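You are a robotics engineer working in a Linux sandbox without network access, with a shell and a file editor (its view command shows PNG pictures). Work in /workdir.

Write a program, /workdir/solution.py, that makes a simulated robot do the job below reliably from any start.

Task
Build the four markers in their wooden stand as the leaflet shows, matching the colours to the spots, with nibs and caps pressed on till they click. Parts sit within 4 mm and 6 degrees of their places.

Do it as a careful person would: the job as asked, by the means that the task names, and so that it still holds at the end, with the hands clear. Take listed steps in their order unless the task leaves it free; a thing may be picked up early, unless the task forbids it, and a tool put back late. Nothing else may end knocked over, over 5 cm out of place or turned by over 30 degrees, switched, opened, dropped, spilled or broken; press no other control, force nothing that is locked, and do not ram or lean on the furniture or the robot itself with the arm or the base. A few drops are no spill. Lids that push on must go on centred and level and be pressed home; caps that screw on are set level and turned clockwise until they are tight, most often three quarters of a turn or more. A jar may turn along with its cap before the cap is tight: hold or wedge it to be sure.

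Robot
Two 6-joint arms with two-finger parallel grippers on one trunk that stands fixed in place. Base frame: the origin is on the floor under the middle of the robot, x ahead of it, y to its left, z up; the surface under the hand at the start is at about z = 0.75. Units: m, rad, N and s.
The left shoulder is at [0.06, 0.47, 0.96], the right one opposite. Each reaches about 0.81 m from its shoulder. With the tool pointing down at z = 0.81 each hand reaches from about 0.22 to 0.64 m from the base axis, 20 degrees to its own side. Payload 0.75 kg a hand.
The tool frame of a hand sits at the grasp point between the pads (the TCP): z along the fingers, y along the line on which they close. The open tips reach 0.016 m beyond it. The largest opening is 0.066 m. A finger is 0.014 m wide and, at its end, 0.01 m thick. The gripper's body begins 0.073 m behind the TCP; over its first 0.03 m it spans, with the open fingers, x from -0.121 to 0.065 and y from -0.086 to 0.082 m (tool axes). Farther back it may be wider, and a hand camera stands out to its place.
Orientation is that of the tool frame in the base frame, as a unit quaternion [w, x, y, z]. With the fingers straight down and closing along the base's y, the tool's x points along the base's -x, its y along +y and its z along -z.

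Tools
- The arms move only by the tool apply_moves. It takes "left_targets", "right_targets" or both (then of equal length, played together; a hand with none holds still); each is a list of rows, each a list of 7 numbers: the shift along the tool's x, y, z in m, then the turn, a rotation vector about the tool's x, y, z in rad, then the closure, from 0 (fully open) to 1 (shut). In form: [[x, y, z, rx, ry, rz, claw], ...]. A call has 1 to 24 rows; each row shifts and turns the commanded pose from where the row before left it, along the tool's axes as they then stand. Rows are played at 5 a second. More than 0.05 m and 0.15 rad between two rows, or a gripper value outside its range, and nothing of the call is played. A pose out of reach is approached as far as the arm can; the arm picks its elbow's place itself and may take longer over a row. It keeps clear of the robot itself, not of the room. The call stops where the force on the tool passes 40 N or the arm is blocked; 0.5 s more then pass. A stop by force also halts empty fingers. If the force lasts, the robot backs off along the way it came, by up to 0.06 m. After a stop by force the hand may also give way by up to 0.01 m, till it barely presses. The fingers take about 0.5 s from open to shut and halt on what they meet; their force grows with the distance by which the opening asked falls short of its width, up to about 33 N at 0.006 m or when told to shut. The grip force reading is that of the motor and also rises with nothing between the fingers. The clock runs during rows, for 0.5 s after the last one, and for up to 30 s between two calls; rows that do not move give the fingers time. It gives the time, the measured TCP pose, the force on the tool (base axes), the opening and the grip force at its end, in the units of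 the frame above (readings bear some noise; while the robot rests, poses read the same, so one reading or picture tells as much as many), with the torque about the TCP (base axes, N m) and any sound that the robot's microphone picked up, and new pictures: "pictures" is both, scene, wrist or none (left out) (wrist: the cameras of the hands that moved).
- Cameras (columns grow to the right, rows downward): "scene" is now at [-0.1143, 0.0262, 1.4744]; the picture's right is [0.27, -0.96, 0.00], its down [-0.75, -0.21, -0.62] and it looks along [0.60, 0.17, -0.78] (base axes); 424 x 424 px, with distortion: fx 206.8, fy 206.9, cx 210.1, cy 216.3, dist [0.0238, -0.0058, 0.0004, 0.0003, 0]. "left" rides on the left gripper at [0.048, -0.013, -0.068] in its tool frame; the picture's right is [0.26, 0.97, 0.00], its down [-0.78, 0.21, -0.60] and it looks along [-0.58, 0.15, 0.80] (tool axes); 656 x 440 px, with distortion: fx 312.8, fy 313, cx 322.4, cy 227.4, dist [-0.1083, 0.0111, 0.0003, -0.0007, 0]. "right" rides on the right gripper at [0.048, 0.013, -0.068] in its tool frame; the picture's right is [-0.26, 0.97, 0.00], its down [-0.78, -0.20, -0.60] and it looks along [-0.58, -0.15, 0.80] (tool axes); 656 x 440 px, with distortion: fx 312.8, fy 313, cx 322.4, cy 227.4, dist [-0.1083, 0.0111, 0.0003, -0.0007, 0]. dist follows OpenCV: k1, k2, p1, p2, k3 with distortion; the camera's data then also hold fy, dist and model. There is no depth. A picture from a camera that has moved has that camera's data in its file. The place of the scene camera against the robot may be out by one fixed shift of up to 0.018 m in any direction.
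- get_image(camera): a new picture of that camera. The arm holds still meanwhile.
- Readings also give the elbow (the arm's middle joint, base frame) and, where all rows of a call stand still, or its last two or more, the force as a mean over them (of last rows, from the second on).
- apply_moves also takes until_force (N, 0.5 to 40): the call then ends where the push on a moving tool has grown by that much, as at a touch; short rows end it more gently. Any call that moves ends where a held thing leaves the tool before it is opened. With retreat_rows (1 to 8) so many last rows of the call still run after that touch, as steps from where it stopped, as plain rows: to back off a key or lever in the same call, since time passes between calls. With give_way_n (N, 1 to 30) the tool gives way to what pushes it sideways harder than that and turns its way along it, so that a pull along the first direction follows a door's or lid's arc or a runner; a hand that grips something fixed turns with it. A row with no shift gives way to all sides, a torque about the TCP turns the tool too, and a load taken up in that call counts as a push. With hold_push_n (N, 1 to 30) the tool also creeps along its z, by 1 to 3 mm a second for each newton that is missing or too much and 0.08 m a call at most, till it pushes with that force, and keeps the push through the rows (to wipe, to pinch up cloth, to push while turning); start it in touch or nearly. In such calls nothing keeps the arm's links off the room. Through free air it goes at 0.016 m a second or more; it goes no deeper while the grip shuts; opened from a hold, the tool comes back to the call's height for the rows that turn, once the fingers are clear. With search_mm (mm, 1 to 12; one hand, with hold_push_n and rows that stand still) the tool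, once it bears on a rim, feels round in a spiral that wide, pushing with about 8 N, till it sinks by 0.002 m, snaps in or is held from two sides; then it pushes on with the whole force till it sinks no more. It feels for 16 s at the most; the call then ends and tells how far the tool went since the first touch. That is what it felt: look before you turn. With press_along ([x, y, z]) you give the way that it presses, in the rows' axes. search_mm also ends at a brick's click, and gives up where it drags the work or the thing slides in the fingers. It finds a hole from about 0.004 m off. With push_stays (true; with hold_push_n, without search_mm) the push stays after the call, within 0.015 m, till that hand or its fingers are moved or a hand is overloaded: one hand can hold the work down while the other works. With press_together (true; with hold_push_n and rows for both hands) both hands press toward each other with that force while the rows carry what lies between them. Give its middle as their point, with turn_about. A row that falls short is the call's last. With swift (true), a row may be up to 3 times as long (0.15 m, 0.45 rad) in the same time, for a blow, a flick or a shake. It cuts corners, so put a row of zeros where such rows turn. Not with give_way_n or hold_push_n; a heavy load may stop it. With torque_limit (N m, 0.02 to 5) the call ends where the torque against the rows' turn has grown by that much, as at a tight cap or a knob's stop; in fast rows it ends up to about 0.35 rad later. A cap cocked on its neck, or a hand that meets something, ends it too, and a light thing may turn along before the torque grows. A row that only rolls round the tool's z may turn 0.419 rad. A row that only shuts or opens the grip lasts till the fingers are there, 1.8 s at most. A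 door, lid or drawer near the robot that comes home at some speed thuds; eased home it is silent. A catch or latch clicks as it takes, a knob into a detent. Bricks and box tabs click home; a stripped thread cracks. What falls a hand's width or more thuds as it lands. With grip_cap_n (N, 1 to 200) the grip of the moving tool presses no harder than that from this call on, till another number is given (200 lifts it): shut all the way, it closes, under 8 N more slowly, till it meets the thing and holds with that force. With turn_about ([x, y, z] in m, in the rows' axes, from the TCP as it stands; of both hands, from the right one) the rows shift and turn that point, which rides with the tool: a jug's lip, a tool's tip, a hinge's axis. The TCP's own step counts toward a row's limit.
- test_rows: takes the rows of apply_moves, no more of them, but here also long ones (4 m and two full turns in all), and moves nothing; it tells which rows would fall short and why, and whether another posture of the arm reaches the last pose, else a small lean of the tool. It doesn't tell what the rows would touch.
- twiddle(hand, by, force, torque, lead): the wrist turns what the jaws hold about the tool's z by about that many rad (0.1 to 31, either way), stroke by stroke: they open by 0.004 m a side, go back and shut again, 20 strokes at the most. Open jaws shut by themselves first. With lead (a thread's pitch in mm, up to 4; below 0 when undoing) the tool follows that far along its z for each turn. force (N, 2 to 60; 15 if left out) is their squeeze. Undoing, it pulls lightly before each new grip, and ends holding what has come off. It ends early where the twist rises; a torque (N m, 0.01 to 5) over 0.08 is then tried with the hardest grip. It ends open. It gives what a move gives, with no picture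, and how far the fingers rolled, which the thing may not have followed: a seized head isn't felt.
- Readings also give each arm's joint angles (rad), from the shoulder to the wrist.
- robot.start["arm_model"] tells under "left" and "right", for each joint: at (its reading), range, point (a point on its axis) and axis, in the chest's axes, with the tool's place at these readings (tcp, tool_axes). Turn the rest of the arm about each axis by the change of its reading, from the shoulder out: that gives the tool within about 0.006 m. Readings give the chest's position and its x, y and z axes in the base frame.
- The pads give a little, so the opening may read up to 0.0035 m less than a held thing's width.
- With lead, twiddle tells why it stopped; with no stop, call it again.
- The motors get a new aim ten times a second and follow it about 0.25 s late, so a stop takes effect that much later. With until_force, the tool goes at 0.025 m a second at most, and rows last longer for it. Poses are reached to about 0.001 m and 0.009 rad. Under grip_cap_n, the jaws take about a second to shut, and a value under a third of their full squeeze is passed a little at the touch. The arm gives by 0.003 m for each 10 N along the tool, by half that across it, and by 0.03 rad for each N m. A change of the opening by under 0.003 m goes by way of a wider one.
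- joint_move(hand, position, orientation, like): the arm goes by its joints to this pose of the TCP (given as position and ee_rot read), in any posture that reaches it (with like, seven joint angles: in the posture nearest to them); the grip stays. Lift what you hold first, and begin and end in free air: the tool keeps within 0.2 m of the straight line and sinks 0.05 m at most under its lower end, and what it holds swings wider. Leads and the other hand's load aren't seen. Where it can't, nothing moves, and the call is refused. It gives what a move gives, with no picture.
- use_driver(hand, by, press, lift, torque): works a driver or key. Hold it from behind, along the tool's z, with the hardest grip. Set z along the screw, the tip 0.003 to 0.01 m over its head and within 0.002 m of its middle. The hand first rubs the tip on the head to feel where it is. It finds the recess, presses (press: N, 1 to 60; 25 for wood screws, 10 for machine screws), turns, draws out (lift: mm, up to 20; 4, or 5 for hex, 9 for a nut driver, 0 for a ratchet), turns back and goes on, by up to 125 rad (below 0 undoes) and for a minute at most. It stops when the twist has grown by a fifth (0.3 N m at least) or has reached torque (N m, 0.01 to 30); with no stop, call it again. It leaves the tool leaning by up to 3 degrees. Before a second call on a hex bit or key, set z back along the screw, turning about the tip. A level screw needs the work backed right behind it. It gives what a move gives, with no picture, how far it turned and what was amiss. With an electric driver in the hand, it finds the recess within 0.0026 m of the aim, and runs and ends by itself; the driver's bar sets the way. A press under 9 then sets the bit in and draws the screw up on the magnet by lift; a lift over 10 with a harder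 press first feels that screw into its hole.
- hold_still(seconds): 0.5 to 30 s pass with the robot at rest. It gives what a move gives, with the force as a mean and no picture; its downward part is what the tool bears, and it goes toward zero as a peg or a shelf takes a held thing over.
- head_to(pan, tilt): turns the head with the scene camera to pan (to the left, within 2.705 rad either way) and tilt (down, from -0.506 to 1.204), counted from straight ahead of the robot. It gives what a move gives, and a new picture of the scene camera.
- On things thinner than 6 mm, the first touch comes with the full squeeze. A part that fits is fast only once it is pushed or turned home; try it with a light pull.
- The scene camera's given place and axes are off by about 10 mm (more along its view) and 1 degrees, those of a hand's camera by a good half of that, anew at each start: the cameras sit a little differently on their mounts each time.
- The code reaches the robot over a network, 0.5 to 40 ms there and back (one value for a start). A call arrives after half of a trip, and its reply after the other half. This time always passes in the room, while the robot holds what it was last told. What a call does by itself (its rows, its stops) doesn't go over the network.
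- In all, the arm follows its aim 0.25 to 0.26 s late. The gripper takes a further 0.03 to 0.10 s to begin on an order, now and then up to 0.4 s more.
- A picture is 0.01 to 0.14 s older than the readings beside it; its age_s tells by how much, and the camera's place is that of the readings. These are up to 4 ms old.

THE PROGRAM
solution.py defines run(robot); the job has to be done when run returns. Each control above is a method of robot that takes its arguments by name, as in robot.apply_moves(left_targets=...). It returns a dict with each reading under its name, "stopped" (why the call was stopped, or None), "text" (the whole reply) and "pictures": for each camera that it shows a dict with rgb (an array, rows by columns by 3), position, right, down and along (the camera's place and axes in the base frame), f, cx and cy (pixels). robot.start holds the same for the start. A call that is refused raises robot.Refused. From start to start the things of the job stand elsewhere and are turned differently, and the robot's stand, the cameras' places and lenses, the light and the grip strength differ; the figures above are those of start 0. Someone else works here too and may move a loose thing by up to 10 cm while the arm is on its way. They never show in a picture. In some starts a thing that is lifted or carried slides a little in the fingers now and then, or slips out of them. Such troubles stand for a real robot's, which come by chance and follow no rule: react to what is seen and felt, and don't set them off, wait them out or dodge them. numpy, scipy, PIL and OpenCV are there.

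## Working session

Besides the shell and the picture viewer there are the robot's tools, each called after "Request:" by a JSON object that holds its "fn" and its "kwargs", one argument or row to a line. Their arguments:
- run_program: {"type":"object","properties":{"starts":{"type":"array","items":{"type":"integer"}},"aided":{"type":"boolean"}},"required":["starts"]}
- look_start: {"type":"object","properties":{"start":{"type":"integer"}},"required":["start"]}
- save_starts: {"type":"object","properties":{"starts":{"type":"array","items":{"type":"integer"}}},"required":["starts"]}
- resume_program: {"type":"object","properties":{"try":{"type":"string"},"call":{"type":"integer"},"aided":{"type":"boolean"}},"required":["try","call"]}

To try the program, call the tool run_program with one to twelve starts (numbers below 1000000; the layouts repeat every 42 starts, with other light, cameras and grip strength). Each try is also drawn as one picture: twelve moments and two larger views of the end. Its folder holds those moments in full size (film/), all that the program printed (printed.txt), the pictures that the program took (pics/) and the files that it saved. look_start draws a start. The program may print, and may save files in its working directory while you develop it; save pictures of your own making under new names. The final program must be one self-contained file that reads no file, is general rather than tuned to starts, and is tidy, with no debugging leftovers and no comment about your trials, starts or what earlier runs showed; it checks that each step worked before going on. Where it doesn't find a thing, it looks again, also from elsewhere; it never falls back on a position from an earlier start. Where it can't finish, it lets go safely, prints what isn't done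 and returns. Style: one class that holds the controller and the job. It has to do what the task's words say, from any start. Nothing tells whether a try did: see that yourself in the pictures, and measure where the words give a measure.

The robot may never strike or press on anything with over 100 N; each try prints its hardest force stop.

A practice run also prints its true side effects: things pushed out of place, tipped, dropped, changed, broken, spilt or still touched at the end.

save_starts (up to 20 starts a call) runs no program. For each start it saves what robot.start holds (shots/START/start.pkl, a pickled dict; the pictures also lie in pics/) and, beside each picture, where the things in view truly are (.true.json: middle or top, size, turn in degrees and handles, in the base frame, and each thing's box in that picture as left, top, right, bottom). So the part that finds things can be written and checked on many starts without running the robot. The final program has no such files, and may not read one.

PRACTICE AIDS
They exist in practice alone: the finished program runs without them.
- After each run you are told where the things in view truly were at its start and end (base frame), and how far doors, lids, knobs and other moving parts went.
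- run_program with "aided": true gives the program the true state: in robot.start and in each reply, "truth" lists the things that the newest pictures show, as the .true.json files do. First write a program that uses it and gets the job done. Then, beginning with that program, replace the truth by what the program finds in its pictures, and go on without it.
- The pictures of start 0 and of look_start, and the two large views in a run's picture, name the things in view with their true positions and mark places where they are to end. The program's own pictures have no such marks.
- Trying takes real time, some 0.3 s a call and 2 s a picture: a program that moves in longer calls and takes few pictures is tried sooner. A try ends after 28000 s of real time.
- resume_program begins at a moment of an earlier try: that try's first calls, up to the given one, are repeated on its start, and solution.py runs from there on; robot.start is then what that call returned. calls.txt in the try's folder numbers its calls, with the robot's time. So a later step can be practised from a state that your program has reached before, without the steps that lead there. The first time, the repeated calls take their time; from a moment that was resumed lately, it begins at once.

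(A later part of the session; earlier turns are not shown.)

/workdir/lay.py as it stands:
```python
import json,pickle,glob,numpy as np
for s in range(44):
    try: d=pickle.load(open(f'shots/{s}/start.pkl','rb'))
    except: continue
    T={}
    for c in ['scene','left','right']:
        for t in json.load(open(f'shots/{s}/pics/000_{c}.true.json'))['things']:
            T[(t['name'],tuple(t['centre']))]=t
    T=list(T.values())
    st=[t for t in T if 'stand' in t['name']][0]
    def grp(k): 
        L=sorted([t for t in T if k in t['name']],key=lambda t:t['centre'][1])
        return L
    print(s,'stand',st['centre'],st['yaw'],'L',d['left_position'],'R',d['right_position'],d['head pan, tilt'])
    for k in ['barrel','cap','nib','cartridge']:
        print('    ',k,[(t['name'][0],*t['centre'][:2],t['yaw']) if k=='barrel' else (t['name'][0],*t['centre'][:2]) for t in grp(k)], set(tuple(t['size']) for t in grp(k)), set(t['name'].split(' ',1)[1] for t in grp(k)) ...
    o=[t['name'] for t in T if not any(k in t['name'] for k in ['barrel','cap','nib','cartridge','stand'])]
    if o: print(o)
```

```bash
cd /workdir; python3 lay.py | grep stand; python3 - <<'E'
from PIL import Image
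ims=[Image.open(f'shots/{s}/pics/000_left.png') for s in [1,2,3,4,5,6]]
W=Image.new('RGB',(656*3,440*2))
for i,im in enumerate(ims): W.paste(im,((i%3)*656,(i//3)*440))
W.save('/tmp/m1.png')
ims=[Image.open(f'shots/{s}/pics/000_right.png') for s in [1,2,3,4,5,7]]
W=Image.new('RGB',(656*3,440*2))
for i,im in enumerate(ims): W.paste(im,((i%3)*656,(i//3)*440))
W.save('/tmp/m2.png')
E
```

```text
0 stand [0.46, 0.142, 0.768] 144.0 L [0.3595, 0.2143, 1.0657] R [0.3595, -0.6729, 0.9618] [0.276, 0.897]
1 stand [0.362, 0.208, 0.768] 16.0 L [0.3347, 0.3437, 1.0325] R [0.3531, -0.0297, 0.999] [0.452, 0.93]
2 stand [0.5, 0.107, 0.768] 166.0 L [0.3535, 0.2259, 1.0529] R [0.2806, -0.0753, 1.062] [0.176, 0.749]
3 stand [0.372, 0.086, 0.768] -123.0 L [0.41, 0.194, 0.9742] R [0.3703, -0.1929, 1.0215] [0.229, 0.768]
4 stand [0.363, 0.125, 0.768] 93.0 L [0.2688, 0.1097, 1.085] R [0.3378, -0.1017, 0.9947] [0.136, 0.881]
5 stand [0.367, 0.113, 0.768] 45.0 L [0.3071, 0.1751, 1.0618] R [0.3411, -0.0924, 0.9999] [0.152, 0.986]
6 stand [0.561, 0.089, 0.768] 165.0 L [0.3677, 0.2004, 1.0133] R [0.3347, -0.7065, 0.9837] [0.297, 0.918]
7 stand [0.343, 0.08, 0.768] -27.0 L [0.3365, 0.1087, 1.0101] R [0.3796, -0.1733, 0.974] [0.173, 1.103]
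8 stand [0.354, 0.151, 0.768] -1.0 L [0.4183, 0.2975, 0.9975] R [0.3382, -0.1008, 1.0064] [0.185, 1.105]
9 stand [0.394, 0.144, 0.768] 28.0 L [0.3014, 0.1858, 1.0853] R [0.2876, -0.0369, 1.0591] [0.304, 1.012]
10 stand [0.344, 0.059, 0.768] 45.0 L [0.3442, 0.0816, 0.9726] R [0.3508, -0.2271, 1.0625] [0.079, 1.1]
11 stand [0.397, 0.053, 0.768] -14.0 L [0.3275, 0.1334, 1.0256] R [0.2683, -0.1101, 1.0683] [0.122, 0.979]
12 stand [0.478, 0.053, 0.768] 91.0 L [0.3245, 0.1429, 1.0009] R [0.2605, -0.126, 1.0865] [-0.002, 0.81]
13 stand [0.446, 0.103, 0.768] -27.0 L [0.3101, 0.1709, 1.0624] R [0.2686, -0.1072, 1.0802] [0.059, 0.745]
14 stand [0.519, 0.164, 0.768] -110.0 L [0.3396, 0.2441, 1.0311] R [0.2764, -0.0875, 1.0803] [0.229, 0.759]
15 stand [0.288, 0.229, 0.768] -104.0 L [0.3489, 0.336, 1.0769] R [0.2894, -0.0157, 1.0364] [0.394, 1.15]
16 stand [0.391, 0.121, 0.768] 52.0 L [0.3828, 0.2355, 1.0209] R [0.2811, -0.073, 1.0496] [0.168, 0.838]
17 stand [0.428, 0.047, 0.768] -47.0 L [0.3317, 0.1258, 1.0501] R [0.3745, -0.1875, 1.0196] [0.178, 0.834]
18 stand [0.36, 0.164, 0.768] -74.0 L [0.4016, 0.3193, 1.0147] R [0.3474, -0.0656, 0.9715] [0.152, 1.042]
19 stand [0.351, 0.083, 0.768] -168.0 L [0.3817, 0.1746, 1.0026] R [0.3282, -0.1344, 1.0155] [0.319, 0.929]
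20 stand [0.496, 0.017, 0.768] -63.0 L [0.2816, 0.0739, 1.0664] R [0.3662, -0.2026, 1.0272] [-0.016, 1.0]
21 stand [0.413, 0.113, 0.768] 108.0 L [0.3053, 0.1816, 1.0819] R [0.3371, -0.113, 1.0187] [0.145, 1.038]
22 stand [0.482, 0.161, 0.768] 148.0 L [0.3423, 0.2394, 1.0495] R [0.3641, -0.6715, 1.0387] [0.202, 1.038]
23 stand [0.47, 0.004, 0.768] 55.0 L [0.3405, 0.1024, 1.024] R [0.356, -0.2776, 1.0446] [-0.087, 0.693]
24 stand [0.46, 0.121, 0.768] -10.0 L [0.3347, 0.1154, 1.0314] R [0.336, -0.1122, 0.9964] [0.002, 1.068]
25 stand [0.348, 0.123, 0.768] 4.0 L [0.3153, 0.1618, 1.0768] R [0.3906, -0.1525, 0.9724] [0.183, 0.981]
26 stand [0.535, 0.052, 0.768] 156.0 L [0.3239, 0.147, 1.0088] R [0.312, -0.7299, 1.0049] [0.126, 0.646]
27 stand [0.46, 0.192, 0.768] 5.0 L [0.325, 0.1399, 1.0512] R [0.3336, -0.1212, 1.0374] [0.234, 1.012]
28 stand [0.432, 0.058, 0.768] 20.0 L [0.3397, 0.0993, 0.9731] R [0.3131, -0.1664, 1.0843] [0.024, 0.873]
29 stand [0.356, 0.036, 0.768] 23.0 L [0.343, 0.0883, 1.0006] R [0.3975, -0.2901, 1.0806] [-0.082, 0.787]
30 stand [0.384, 0.057, 0.768] 100.0 L [0.3407, 0.0951, 0.972] R [0.3127, -0.1653, 1.0397] [0.003, 1.077]
31 stand [0.363, 0.122, 0.768] 150.0 L [0.3721, 0.1902, 1.0067] R [0.2687, -0.1095, 1.077] [0.108, 0.841]
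32 stand [0.48, 0.182, 0.768] 48.0 L [0.3632, 0.2057, 1.0481] R [0.35, -0.0543, 1.0029] [0.169, 0.909]
33 stand [0.287, 0.097, 0.768] -110.0 L [0.3118, 0.1674, 1.0629] R [0.3272, -0.1323, 1.0021] [0.101, 0.904]
34 stand [0.343, 0.13, 0.768] 164.0 L [0.3341, 0.1171, 1.0055] R [0.3107, -0.1699, 1.0594] [0.052, 1.121]
35 stand [0.349, 0.21, 0.768] 109.0 L [0.3761, 0.3795, 1.076] R [0.3529, 0.0088, 0.9711] [0.199, 1.173]
36 stand [0.357, 0.133, 0.768] -22.0 L [0.362, 0.2099, 1.0332] R [0.3504, -0.0499, 0.9712] [0.26, 1.122]
37 stand [0.467, 0.074, 0.768] -12.0 L [0.3332, 0.1233, 1.0405] R [0.3845, -0.1645, 0.9725] [0.082, 1.023]
38 stand [0.57, -0.004, 0.768] 138.0 L [0.2816, 0.07, 1.0504] R [0.366, -0.2019, 1.0232] [-0.042, 0.623]
39 stand [0.576, 0.118, 0.768] -66.0 L [0.3237, 0.1431, 1.0273] R [0.3395, -0.7047, 1.0696] [0.033, 0.73]
40 stand [0.346, 0.046, 0.768] 147.0 L [0.276, 0.0917, 1.0859] R [0.3032, -0.184, 1.0838] [-0.063, 0.852]
41 stand [0.388, 0.213, 0.768] 69.0 L [0.428, 0.4007, 1.0077] R [0.3517, -0.0288, 0.9717] [0.312, 0.895]
42 stand [0.46, 0.142, 0.768] 144.0 L [0.3622, 0.2117, 1.0589] R [0.3434, -0.0889, 1.0048] [0.232, 1.073]
43 stand [0.362, 0.207, 0.768] 16.0 L [0.3354, 0.3458, 1.0471] R [0.2906, 0.0047, 1.0331] [0.283, 0.965]
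```

View /tmp/m1.png

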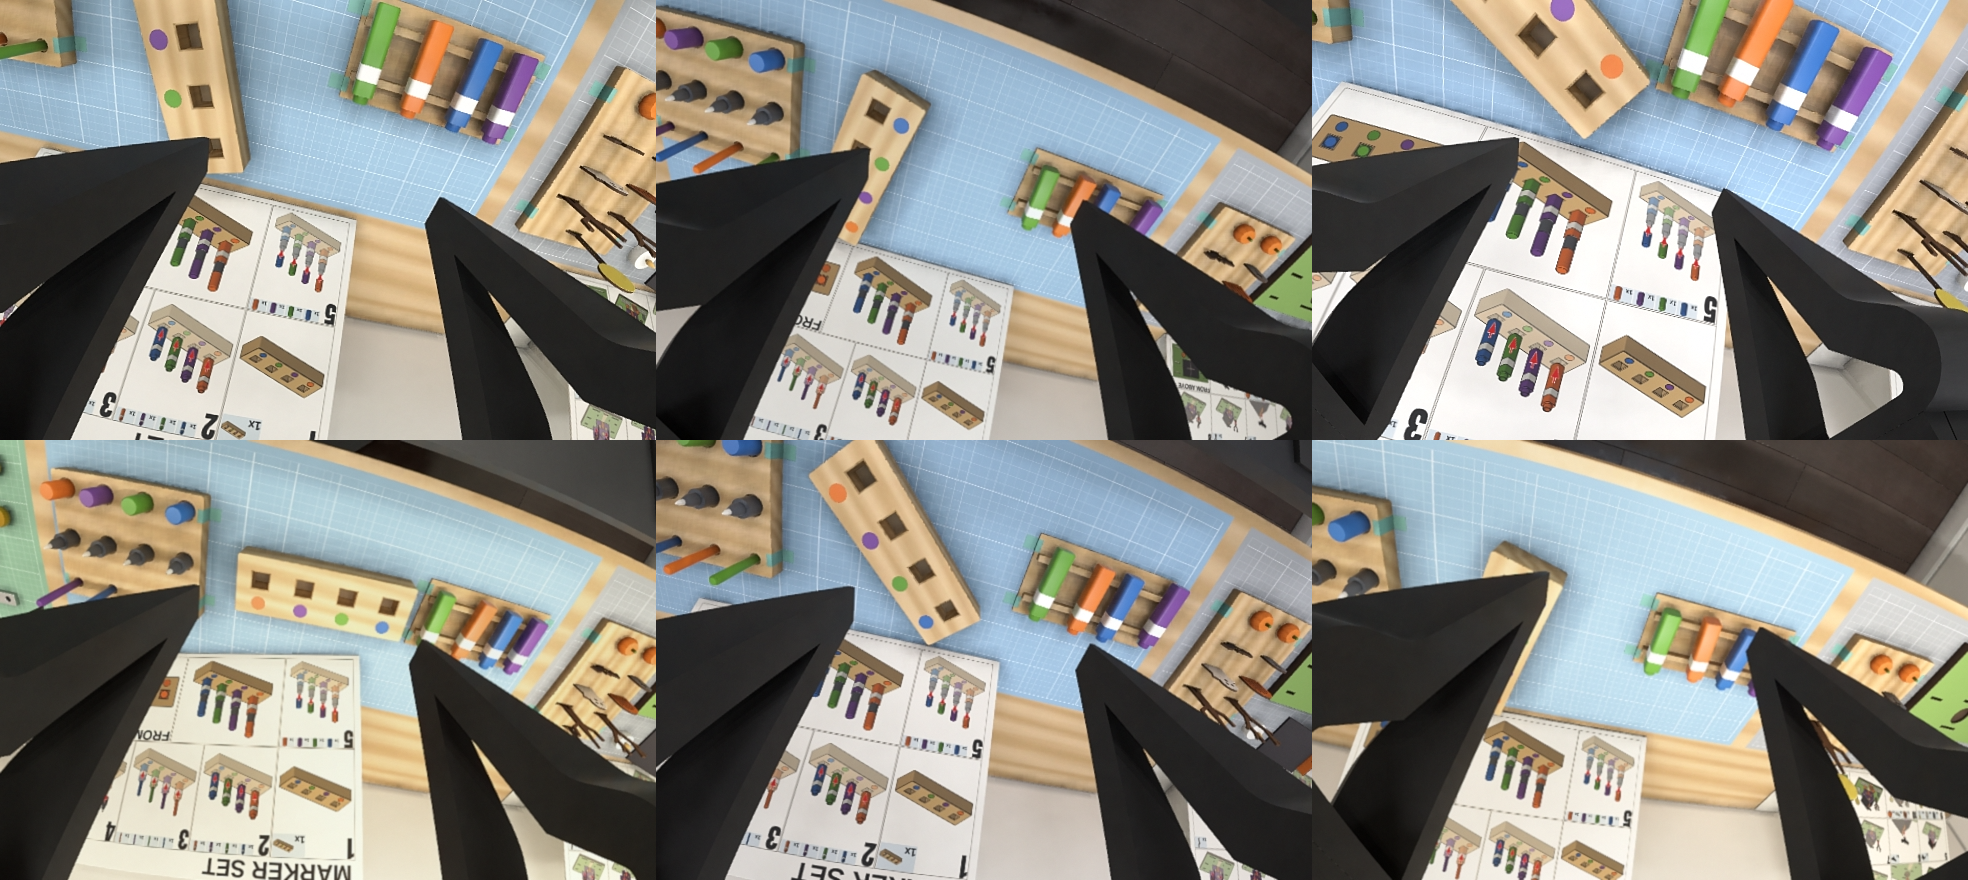

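View /tmp/m2.png

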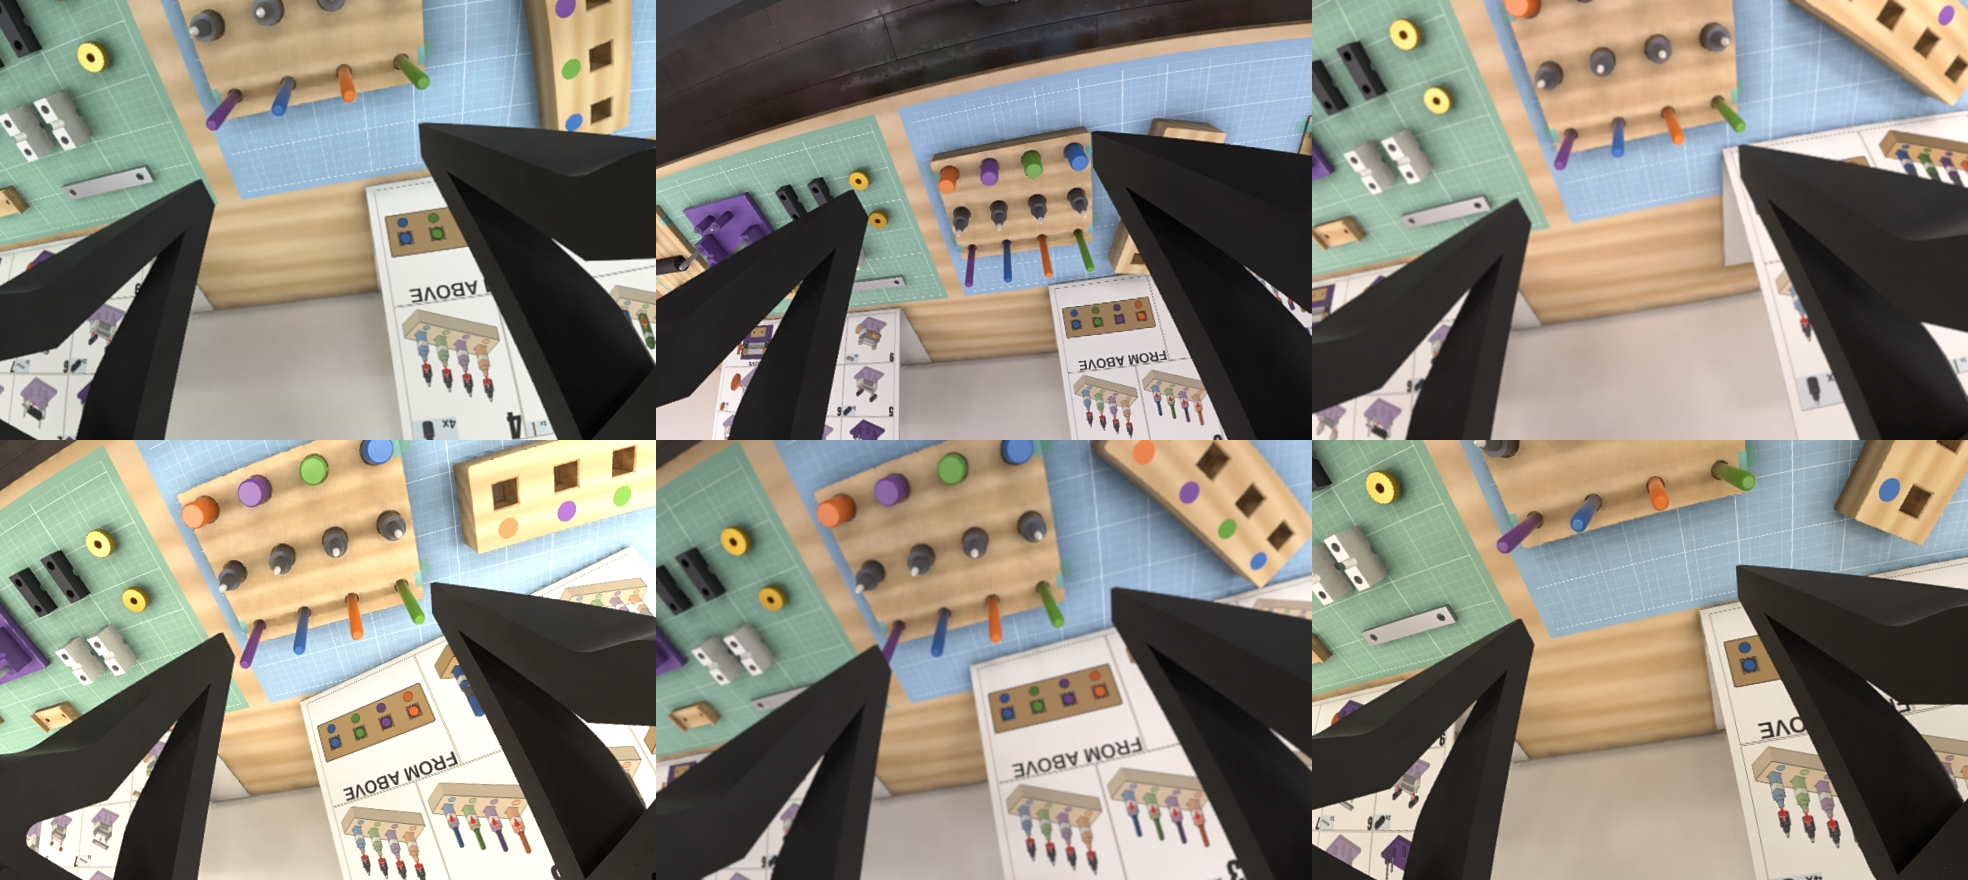

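```bash
cd /workdir; cat > solution.py <<'E'
import numpy as np, time, os, sys, pickle
from scipy.spatial.transform import Rotation as Rot

def q2R(q): return Rot.from_quat([q[1],q[2],q[3],q[0]]).as_matrix()
DOWN=np.array([[-1,0,0],[0,1,0],[0,0,-1.]])
def ori(yaw=0,pitch=0): # pitch>0: fingers point forward
    return Rot.from_euler('z',yaw,degrees=True).as_matrix()@Rot.from_euler('y',-pitch,degrees=True).as_matrix()@DOWN
class A:
    def __init__(s,robot):
        s.r=robot; s.last=robot.start
        s.cmd={h:(np.array(s.last[h+'_position']),q2R(s.last[h+'_ee_rot'])) for h in('left','right')}
        s.claw={'left':0,'right':0}
    def go(s,h,p,R,pic=None,**k):
        p0,R0=s.cmd[h]; p=np.array(p,float)
        rv=Rot.from_matrix(R0.T@R).as_rotvec()
        n=int(max(1,np.ceil(np.linalg.norm(p-p0)/0.03),np.ceil(np.linalg.norm(rv)/0.12)))
        rows=[];Rc=R0
        for i in range(n):
            rows.append([*(Rc.T@(p-p0)/n),*(rv/n),s.claw[h]]); Rc=Rc@Rot.from_rotvec(rv/n).as_matrix()
        for i in range(0,n,24):
            kw={h+'_targets':[[float(x) for x in r] for r in rows[i:i+24]]}
            if pic and i+24>=n: kw['pictures']=pic
            t=time.time()
            s.last=s.r.apply_moves(**kw,**k)
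        s.cmd[h]=(p,R)
        m=s.last
        print(h,'cmd',p,'err mm',np.round(1000*(np.array(m[h+'_position'])-p),1),'rot',np.round(np.degrees(Rot.from_matrix(q2R(m[h+'_ee_rot'])@R.T).as_rotvec()),2),'F',m[h+'_force'],m['stopped'],'t',m['t'],'real',round(time.time()-t,2))
        return m
def run(robot):
    print(os.getcwd(),[k for k in robot.start],[a for a in dir(robot) if not a.startswith('_')])
    print(robot.start.get('arm_model'))
    print(robot.start.get('truth'))
    a=A(robot)
    m=a.go('left',[0.40,0.25,1.0],ori(0,30),'both'); print(m['text'])
    a.go('left',[0.45,0.25,0.98],ori(0,45),'wrist')
    a.go('left',[0.45,0.15,0.98],ori(0,45),'wrist')
    a.go('left',[0.45,0.15,0.92],ori(0,45),'both')
    a.go('left',[0.35,0.4,1.0],ori(0,0),'both')
    a.go('right',[0.45,0.03,0.98],ori(0,45),'wrist')
    a.go('right',[0.45,0.03,0.92],ori(0,45),'both')
    a.go('right',[0.33,-0.13,0.95],ori(0,0),'wrist')
    a.go('right',[0.33,-0.13,0.90],ori(0,0),'wrist')
    a.go('left',[0.33,0.33,0.90],ori(0,0),'wrist')
    a.go('left',[0.35,0.33,0.83],ori(0,0),'both')
    print(robot.hold_still(seconds=1)['text'])
    print(robot.test_rows(left_targets=[[0,0,0,0,0.8,0,0]]))
E
```

```text
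(no output)
```

Request:
{"fn": "run_program", "kwargs": {
  "starts": [4],
  "aided": true
}}

```text
start 4: the program ran to its end; ended at 18 s after 13 calls; force stops 0; side effects: none; picture: runs/005_start4/film.png
truly, at the start (base frame, m): marker stand middle [0.363, 0.125, 0.768], turned 93.0 degrees; orange marker barrel middle [0.359, 0.33, 0.775], turned -95.0 degrees; orange ink cartridge middle [0.42, -0.105, 0.802], turned -90.0 degrees; purple marker barrel middle [0.361, 0.416, 0.775], turned -90.0 degrees; purple ink cartridge middle [0.42, -0.205, 0.802], turned -90.0 degrees; green marker barrel middle [0.362, 0.275, 0.775], turned -90.0 degrees; green ink cartridge middle [0.42, -0.055, 0.802], turned -90.0 degrees; blue marker barrel middle [0.362, 0.375, 0.775], turned -90.0 degrees; blue ink cartridge middle [0.42, -0.155, 0.802], turned -90.0 degrees; marker nib middle [0.36, -0.055, 0.797], turned -90.0 degrees; orange round cap middle [0.3, -0.205, 0.789], turned -90.0 degrees; marker nib middle [0.36, -0.105, 0.797], turned -90.0 degrees; purple round cap middle [0.3, -0.155, 0.789], turned -90.0 degrees; marker nib middle [0.36, -0.155, 0.797], turned -90.0 degrees; green round cap middle [0.3, -0.105, 0.789], turned -90.0 degrees; marker nib middle [0.36, -0.205, 0.797], turned -90.0 degrees
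truly, at the end (base frame, m): marker stand middle [0.363, 0.125, 0.768], turned 93.0 degrees; orange marker barrel middle [0.359, 0.33, 0.775], turned -95.0 degrees; orange ink cartridge middle [0.42, -0.105, 0.802], turned -90.0 degrees; purple marker barrel middle [0.361, 0.416, 0.775], turned -90.0 degrees; purple ink cartridge middle [0.42, -0.205, 0.802], turned -90.0 degrees; green marker barrel middle [0.362, 0.275, 0.775], turned -90.0 degrees; green ink cartridge middle [0.42, -0.055, 0.802], turned -90.0 degrees; blue marker barrel middle [0.362, 0.375, 0.775], turned -90.0 degrees; blue ink cartridge middle [0.42, -0.155, 0.802], turned -90.0 degrees; marker nib middle [0.36, -0.055, 0.797], turned -90.0 degrees; orange round cap middle [0.3, -0.205, 0.789], turned -90.0 degrees; marker nib middle [0.36, -0.105, 0.797], turned -90.0 degrees; purple round cap middle [0.3, -0.155, 0.789], turned -90.0 degrees; marker nib middle [0.36, -0.155, 0.797], turned -90.0 degrees; green round cap middle [0.3, -0.105, 0.789], turned -90.0 degrees; marker nib middle [0.36, -0.205, 0.797], turned -90.0 degrees
0], [0.0, 0.0, 1.0]]
head pan, tilt: [0.136, 0.881]
{'stopped': None, 'text': 'every row is in reach', 'every row is in reach': '', 'truth': [{'name': 'marker stand', 'centre': [0.363, 0.125, 0.768], 'size': [0.22, 0.075, 0.036], 'yaw': 93.0, 'tilt': 0, 'foot_top_z': [0.75, 0.786]}, {'name': 'orange marker barrel', 'centre': [0.359, 0.33, 0.775], 'size': [0.02, 0.02, 0.088], 'yaw': -95.0, 'tilt': 90, 'foot_top_z': [0.765, 0.785]}, {'name': 'orange ink cartridge', 'centre': [0.42, -0.105, 0.802], 'size': [0.01, 0.01, 0.094], 'yaw': -90.0, 'tilt': 0, 'foot_top_z': [0.755, 0.849]}, {'name': 'purple marker barrel', 'centre': [0.361, 0.416, 0.775], 'size': [0.02, 0.02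, 0.088], 'yaw': -90.0, 'tilt': 90, 'foot_top_z': [0.765, 0.785]}, {'name': 'purple ink cartridge', 'centre': [0.42, -0.205, 0.802], 'size': [0.01, 0.01, 0.094], 'yaw': -90.0, 'tilt': 0, 'foot_top_z': [0.755, 0.849]}, {'name': 'green marker barrel', 'centre': [0.362, 0.275, 0.775], 'size': [0.02, 0.02, 0.088], 'yaw': -90.0, 'tilt': 90, 'foot_top_z': [0.765, 0.785]}, {'name': 'green ink cartridge', 'centre': [0.42, -0.055, 0.802], 'size': [0.01, 0.01, 0.094], 'yaw': -90.0, 'tilt': 0, 'foot_top_z': [0.755, 0.849]}, {'name': 'blue marker barrel', 'centre': [0.362, 0.375, 0.775], 'size': [0.02, 0.02, 0.088], 'yaw': -90.0, 'tilt': 90, 'foot_top_z': [0.765, 0.785]}, {'name': 'blue ink cartridge', 'centre': [0.42, -0.155, 0.802], 'size': [0.01, 0.01, 0.094], 'yaw': -90.0, 'tilt': 0, 'foot_top_z': [0.755, 0.849]}, {'name': 'marker nib', 'centre': [0.36, -0.055, 0.797], 'size': [0.02, 0.02, 0.054], 'yaw': -90.0, 'tilt': 0, 'foot_top_z': [0.77, 0.824]}, {'name': 'orange round cap', 'centre': [0.3, -0.205, 0.789], 'size': [0.02, 0.02, 0.038], 'yaw': -90.0, 'tilt': 0, 'foot_top_z': [0.77, 0.808]}, {'name': 'marker nib', 'centre': [0.36, -0.105, 0.797], 'size': [0.02, 0.02, 0.054], 'yaw': -90.0, 'tilt': 0, 'foot_top_z': [0.77, 0.824]}, {'name': 'purple round cap', 'centre': [0.3, -0.155, 0.789], 'size': [0.02, 0.02, 0.038], 'yaw': -90.0, 'tilt': 0, 'foot_top_z': [0.77, 0.808]}, {'name': 'marker nib', 'centre': [0.36, -0.155, 0.797], 'size': [0.02, 0.02, 0.054], 'yaw': -90.0, 'tilt': 0, 'foot_top_z': [0.77, 0.824]}, {'name': 'green round cap', 'centre': [0.3, -0.105, 0.789], 'size': [0.02, 0.02, 0.038], 'yaw': -90.0, 'tilt': 0, 'foot_top_z': [0.77, 0.808]}, {'name': 'marker nib', 'centre': [0.36, -0.205, 0.797], 'size': [0.02, 0.02, 0.054], 'yaw': -90.0, 'tilt': 0, 'foot_top_z': [0.77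, 0.824]}], 'pictures': {}}
```

```bash
cd /workdir; ls -R runs/005_start4 | head -60; cut -c1-2500 runs/005_start4/printed.txt | grep -v "'marker stand'"; cat runs/005_start4/calls.txt | cut -c1-200
```

```text
runs/005_start4:
calls.txt
film
film.png
pics
printed.txt
solution.py

runs/005_start4/film:
00_0s.png
01_2s.png
02_2s.png
03_6s.png
04_6s.png
05_8s.png
06_8s.png
07_11s.png
08_11s.png
09_17s.png
10_17s.png
11_18s.png

runs/005_start4/pics:
000_left.json
000_left.png
000_right.json
000_right.png
000_scene.json
000_scene.png
001_left.json
001_left.png
001_scene.json
001_scene.png
002_left.json
002_left.png
003_left.json
003_left.png
004_left.json
004_left.png
004_scene.json
004_scene.png
005_left.json
005_left.png
005_scene.json
005_scene.png
006_right.json
006_right.png
007_right.json
007_right.png
007_scene.json
007_scene.png
008_right.json
008_right.png
009_right.json
009_right.png
010_left.json
010_left.png
011_left.json
011_left.png
011_scene.json
/workdir/runs/005_start4 ['stopped', 'text', 't', 'left_position', 'left_ee_rot', 'left_force', 'left_ft_torque', 'left_width', 'left_grasp_force', 'left_joint angles', 'left_elbow', 'right_position', 'right_ee_rot', 'right_force', 'right_ft_torque', 'right_width', 'right_grasp_force', 'right_joint angles', 'right_elbow', 'chest position', 'chest axes', 'head pan, tilt', 'truth', 'pictures', 'arm_model'] ['Refused', 'start']
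{'left': {'at': [1.04545, 0.21747, 0.0, 1.2048, 0.00122, 1.73364, 1.04336], 'range': [[-3.05433, 3.05433], [-1.81514, 1.22173], [0.0, 0.0], [0.03491, 3.10669], [-3.05433, 3.05433], [-1.8326, 2.19911], [-3.05433, 3.05433]], 'point': [[0.06, 0.47, -0.0481], [0.06, 0.47, 0.0], [0.06, 0.47, 0.0], [0.1216, 0.3637, 0.2801], [0.2208, 0.1925, 0.3097], [0.2704, 0.107, 0.3244], [0.2696, 0.1082, 0.2197]], 'axis': [[0.0, 0.0, -1.0], [0.8652, 0.5015, 0.0], [0.0, 0.0, 0.0], [0.8652, 0.5015, 0.0], [-0.496, 0.8556, -0.1479], [0.8652, 0.5013, -0.0011], [0.0082, -0.012, 0.9999]], 'slides': [False, False, False, False, False, False, False], 'tcp': [0.2689, 0.1094, 0.1247], 'tool_axes': [[-1.0, 0.0014, 0.0075], [0.0015, 0.9999, 0.0119], [-0.0074, 0.012, -0.9999]]}, 'right': {'at': [0.92206, 0.37385, 0.0, 1.27409, -0.00017, 1.50762, 0.91961], 'range': [[-3.05433, 3.05433], [-1.81514, 1.22173], [0.0, 0.0], [0.03491, 3.10669], [-3.05433, 3.05433], [-1.8326, 2.19911], [-3.05433, 3.05433]], 'point': [[0.06, -0.47, -0.0481], [0.06, -0.47, 0.0], [0.06, -0.47, 0.0], [0.1597, -0.3385, 0.2575], [0.2802, -0.1796, 0.2421], [0.3404, -0.1002, 0.2344], [0.3395, -0.1013, 0.1297]], 'axis': [[0.0, 0.0, 1.0], [-0.7969, 0.6041, 0.0], [0.0, 0.0, 0.0], [-0.7969, 0.6041, 0.0], [0.6024, 0.7945, -0.077], [-0.7969, 0.6041, -0.0001], [-0.0083, -0.0111, -0.9999]], 'slides': [False, False, False, False, False, False, False], 'tcp': [0.3388, -0.1024, 0.0347], 'tool_axes': [[-1.0, -0.0016, 0.0075], [-0.0017, 0.9999, -0.0111], [-0.0075, -0.0111, -0.9999]]}}
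left cmd [0.4  0.25 1.  ] err mm [-4.3 -2.9 -6.5] rot [0.3  1.15 0.2 ] F [8.5, -8.4, 0.9] None t 2.2 real 3.06
t: 2.2
left_position: [0.3957, 0.2471, 0.9935]
left_ee_rot: [0.249, -0.001, 0.968, 0.003]
left_force: [8.5, -8.4, 0.9]
left_ft_torque: [0.09, 0.15, 0.06]
left_width: 0.066
left_grasp_force: 0.1
left_joint angles: [0.75, -0.052, 0.0, 1.941, -0.431, 0.922, 0.956]
left_elbow: [0.0931, 0.4378, 1.2614]
right_position: [0.3378, -0.1015, 0.9948]
right_ee_rot: [-0.004, -0.001, 1.0, -0.005]
right_force: [-0.5, -1.1, 0.0]
right_ft_torque: [-0.04, 0.03, 0.01]
right_width: 0.0661
right_grasp_force: 0.1
right_joint angles: [0.922, 0.374, 0.0, 1.274, 0.0, 1.508, 0.92]
right_elbow: [0.1597, -0.3391, 1.2172]
left joints allow a turn about the tool's z of: [4.014, -2.094]
chest position: [0.0007, 0.0004, 0.959]
chest axes: [[1.0, 0.0, 0.0], [0.0, 1.0, 0.0], [0.0, 0.0, 1.0]]
head pan, tilt: [0.136, 0.881]
left cmd [0.45 0.25 0.98] err mm [-2.1 -1.8  6.6] rot [-1.11 -0.07  0.28] F [0.9, -2.2, 4.3] None t 3.4 real 1.93
left cmd [0.45 0.15 0.98] err mm [-1.1  3.5  0.3] rot [-0.21  0.08 -0.09] F [-7.3, 10.4, -2.3] None t 4.7 real 2.12
left cmd [0.45 0.15 0.92] err mm [0.4 1.4 8.2] rot [-0.9  -0.18  0.37] F [1.3, -2.5, 4.1] None t 5.7 real 2.37
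left cmd [0.35 0.4  1.  ] err mm [-1.3 -3.1 -9.8] rot [-0.23  1.49  0.  ] F [-0.4, -1.0, -7.1] None t 8.2 real 3.44
right cmd [0.45 0.03 0.98] err mm [-0.1 -3.3  1.5] rot [-0.06  0.69 -0.15] F [-9.6, -20.2, -3.0] None t 10.2 real 2.44
right cmd [0.45 0.03 0.92] err mm [ 1.8 -0.2  8. ] rot [ 0.69 -0.28 -0.46] F [2.3, 3.2, 4.0] None t 11.2 real 2.19
right cmd [ 0.33 -0.13  0.95] err mm [ 2.2  3.3 -7.8] rot [-0.8   0.11 -0.23] F [9.5, 12.5, -0.7] None t 13.2 real 2.55
right cmd [ 0.33 -0.13  0.9 ] err mm [2.2 2.4 7.7] rot [ 0.69 -0.8  -0.23] F [0.8, 1.4, 4.5] None t 14.1 real 2.0
left cmd [0.33 0.33 0.9 ] err mm [ 0.2 -2.1  6.3] rot [-1.15 -0.46  0.  ] F [2.7, 0.0, 5.7] None t 15.7 real 2.35
left cmd [0.35 0.33 0.83] err mm [ 1.9 -5.5  6.8] rot [-1.15 -0.46 -0.11] F [3.7, -1.6, 5.0] None t 16.8 real 2.52
t: 18.4
left_position: [0.3507, 0.3257, 0.8351]
left_ee_rot: [0.004, 0.0, 1.0, -0.01]
left_force: [1.3, -1.8, 4.7]
left_mean force: [1.64, -1.74, 4.98]
left_ft_torque: [0.12, 0.24, -0.01]
left_width: 0.066
left_grasp_force: 0.1
left_joint angles: [0.452, 0.168, 0.0, 2.183, 0.021, 0.778, 0.436]
left_elbow: [0.1582, 0.4222, 1.2442]
right_position: [0.3328, -0.1297, 0.9055]
right_ee_rot: [0.006, 0.001, 1.0, 0.004]
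right_force: [1.2, 0.0, 4.5]
right_mean force: [0.04, 0.99, 4.62]
right_ft_torque: [-0.24, 0.13, 0.02]
right_width: 0.0661
right_grasp_force: 0.0
right_joint angles: [0.899, 0.344, 0.0, 1.625, -0.002, 1.162, 0.904]
right_elbow: [0.1558, -0.3488, 1.2254]
chest position: [0.0007, 0.0004, 0.959]
chest axes: [[1.0, 0.0, 0.0], [0.0, 1.0, 0.0], [0.0, 0.0, 1.0]]
head pan, tilt: [0.136, 0.881]
1 2.2 s apply_moves
2 3.4 s apply_moves
3 4.7 s apply_moves
4 5.7 s apply_moves
5 8.2 s apply_moves
6 10.2 s apply_moves
7 11.2 s apply_moves
8 13.2 s apply_moves
9 14.1 s apply_moves
10 15.7 s apply_moves
11 16.8 s apply_moves
12 18.4 s hold_still
13 18.4 s test_rows
```

View /workdir/runs/005_start4/film.png

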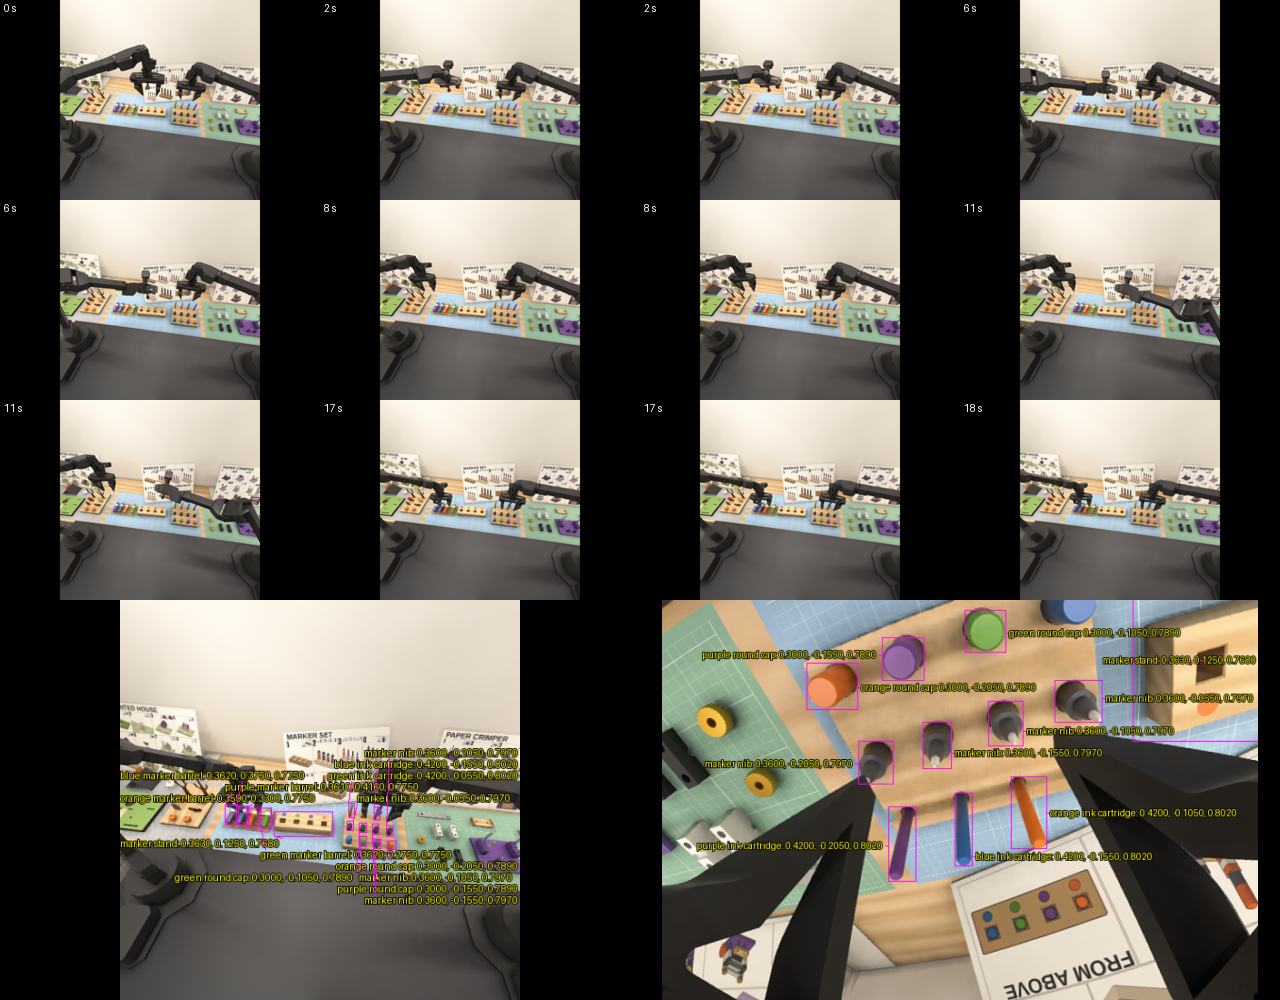

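```bash
cd /workdir; cat > mont.py <<'E'
import sys
from PIL import Image, ImageDraw
# usage: mont.py out cols scale rot files...
out,cols,sc,rot=sys.argv[1],int(sys.argv[2]),float(sys.argv[3]),int(sys.argv[4])
ims=[]
for f in sys.argv[5:]:
    im=Image.open(f).convert('RGB')
    if rot: im=im.rotate(rot,expand=True)
    im=im.resize((int(im.width*sc),int(im.height*sc)),Image.LANCZOS)
    ImageDraw.Draw(im).text((3,3),f.split('/')[-1],fill=(255,0,0))
    ims.append(im)
w=max(i.width for i in ims);h=max(i.height for i in ims)
W=Image.new('RGB',(w*cols,h*((len(ims)+cols-1)//cols)))
for i,im in enumerate(ims): W.paste(im,((i%cols)*w,(i//cols)*h))
W.save(out)
E
P=runs/005_start4/pics; python3 mont.py /tmp/m1.png 2 1.5 180 $P/001_left.png $P/003_left.png $P/004_left.png $P/007_right.png;  python3 mont.py /tmp/m2.png 2 1.5 0 $P/010_left.png $P/011_left.png $P/009_right.png $P/011_scene.png
```

```text
(no output)
```

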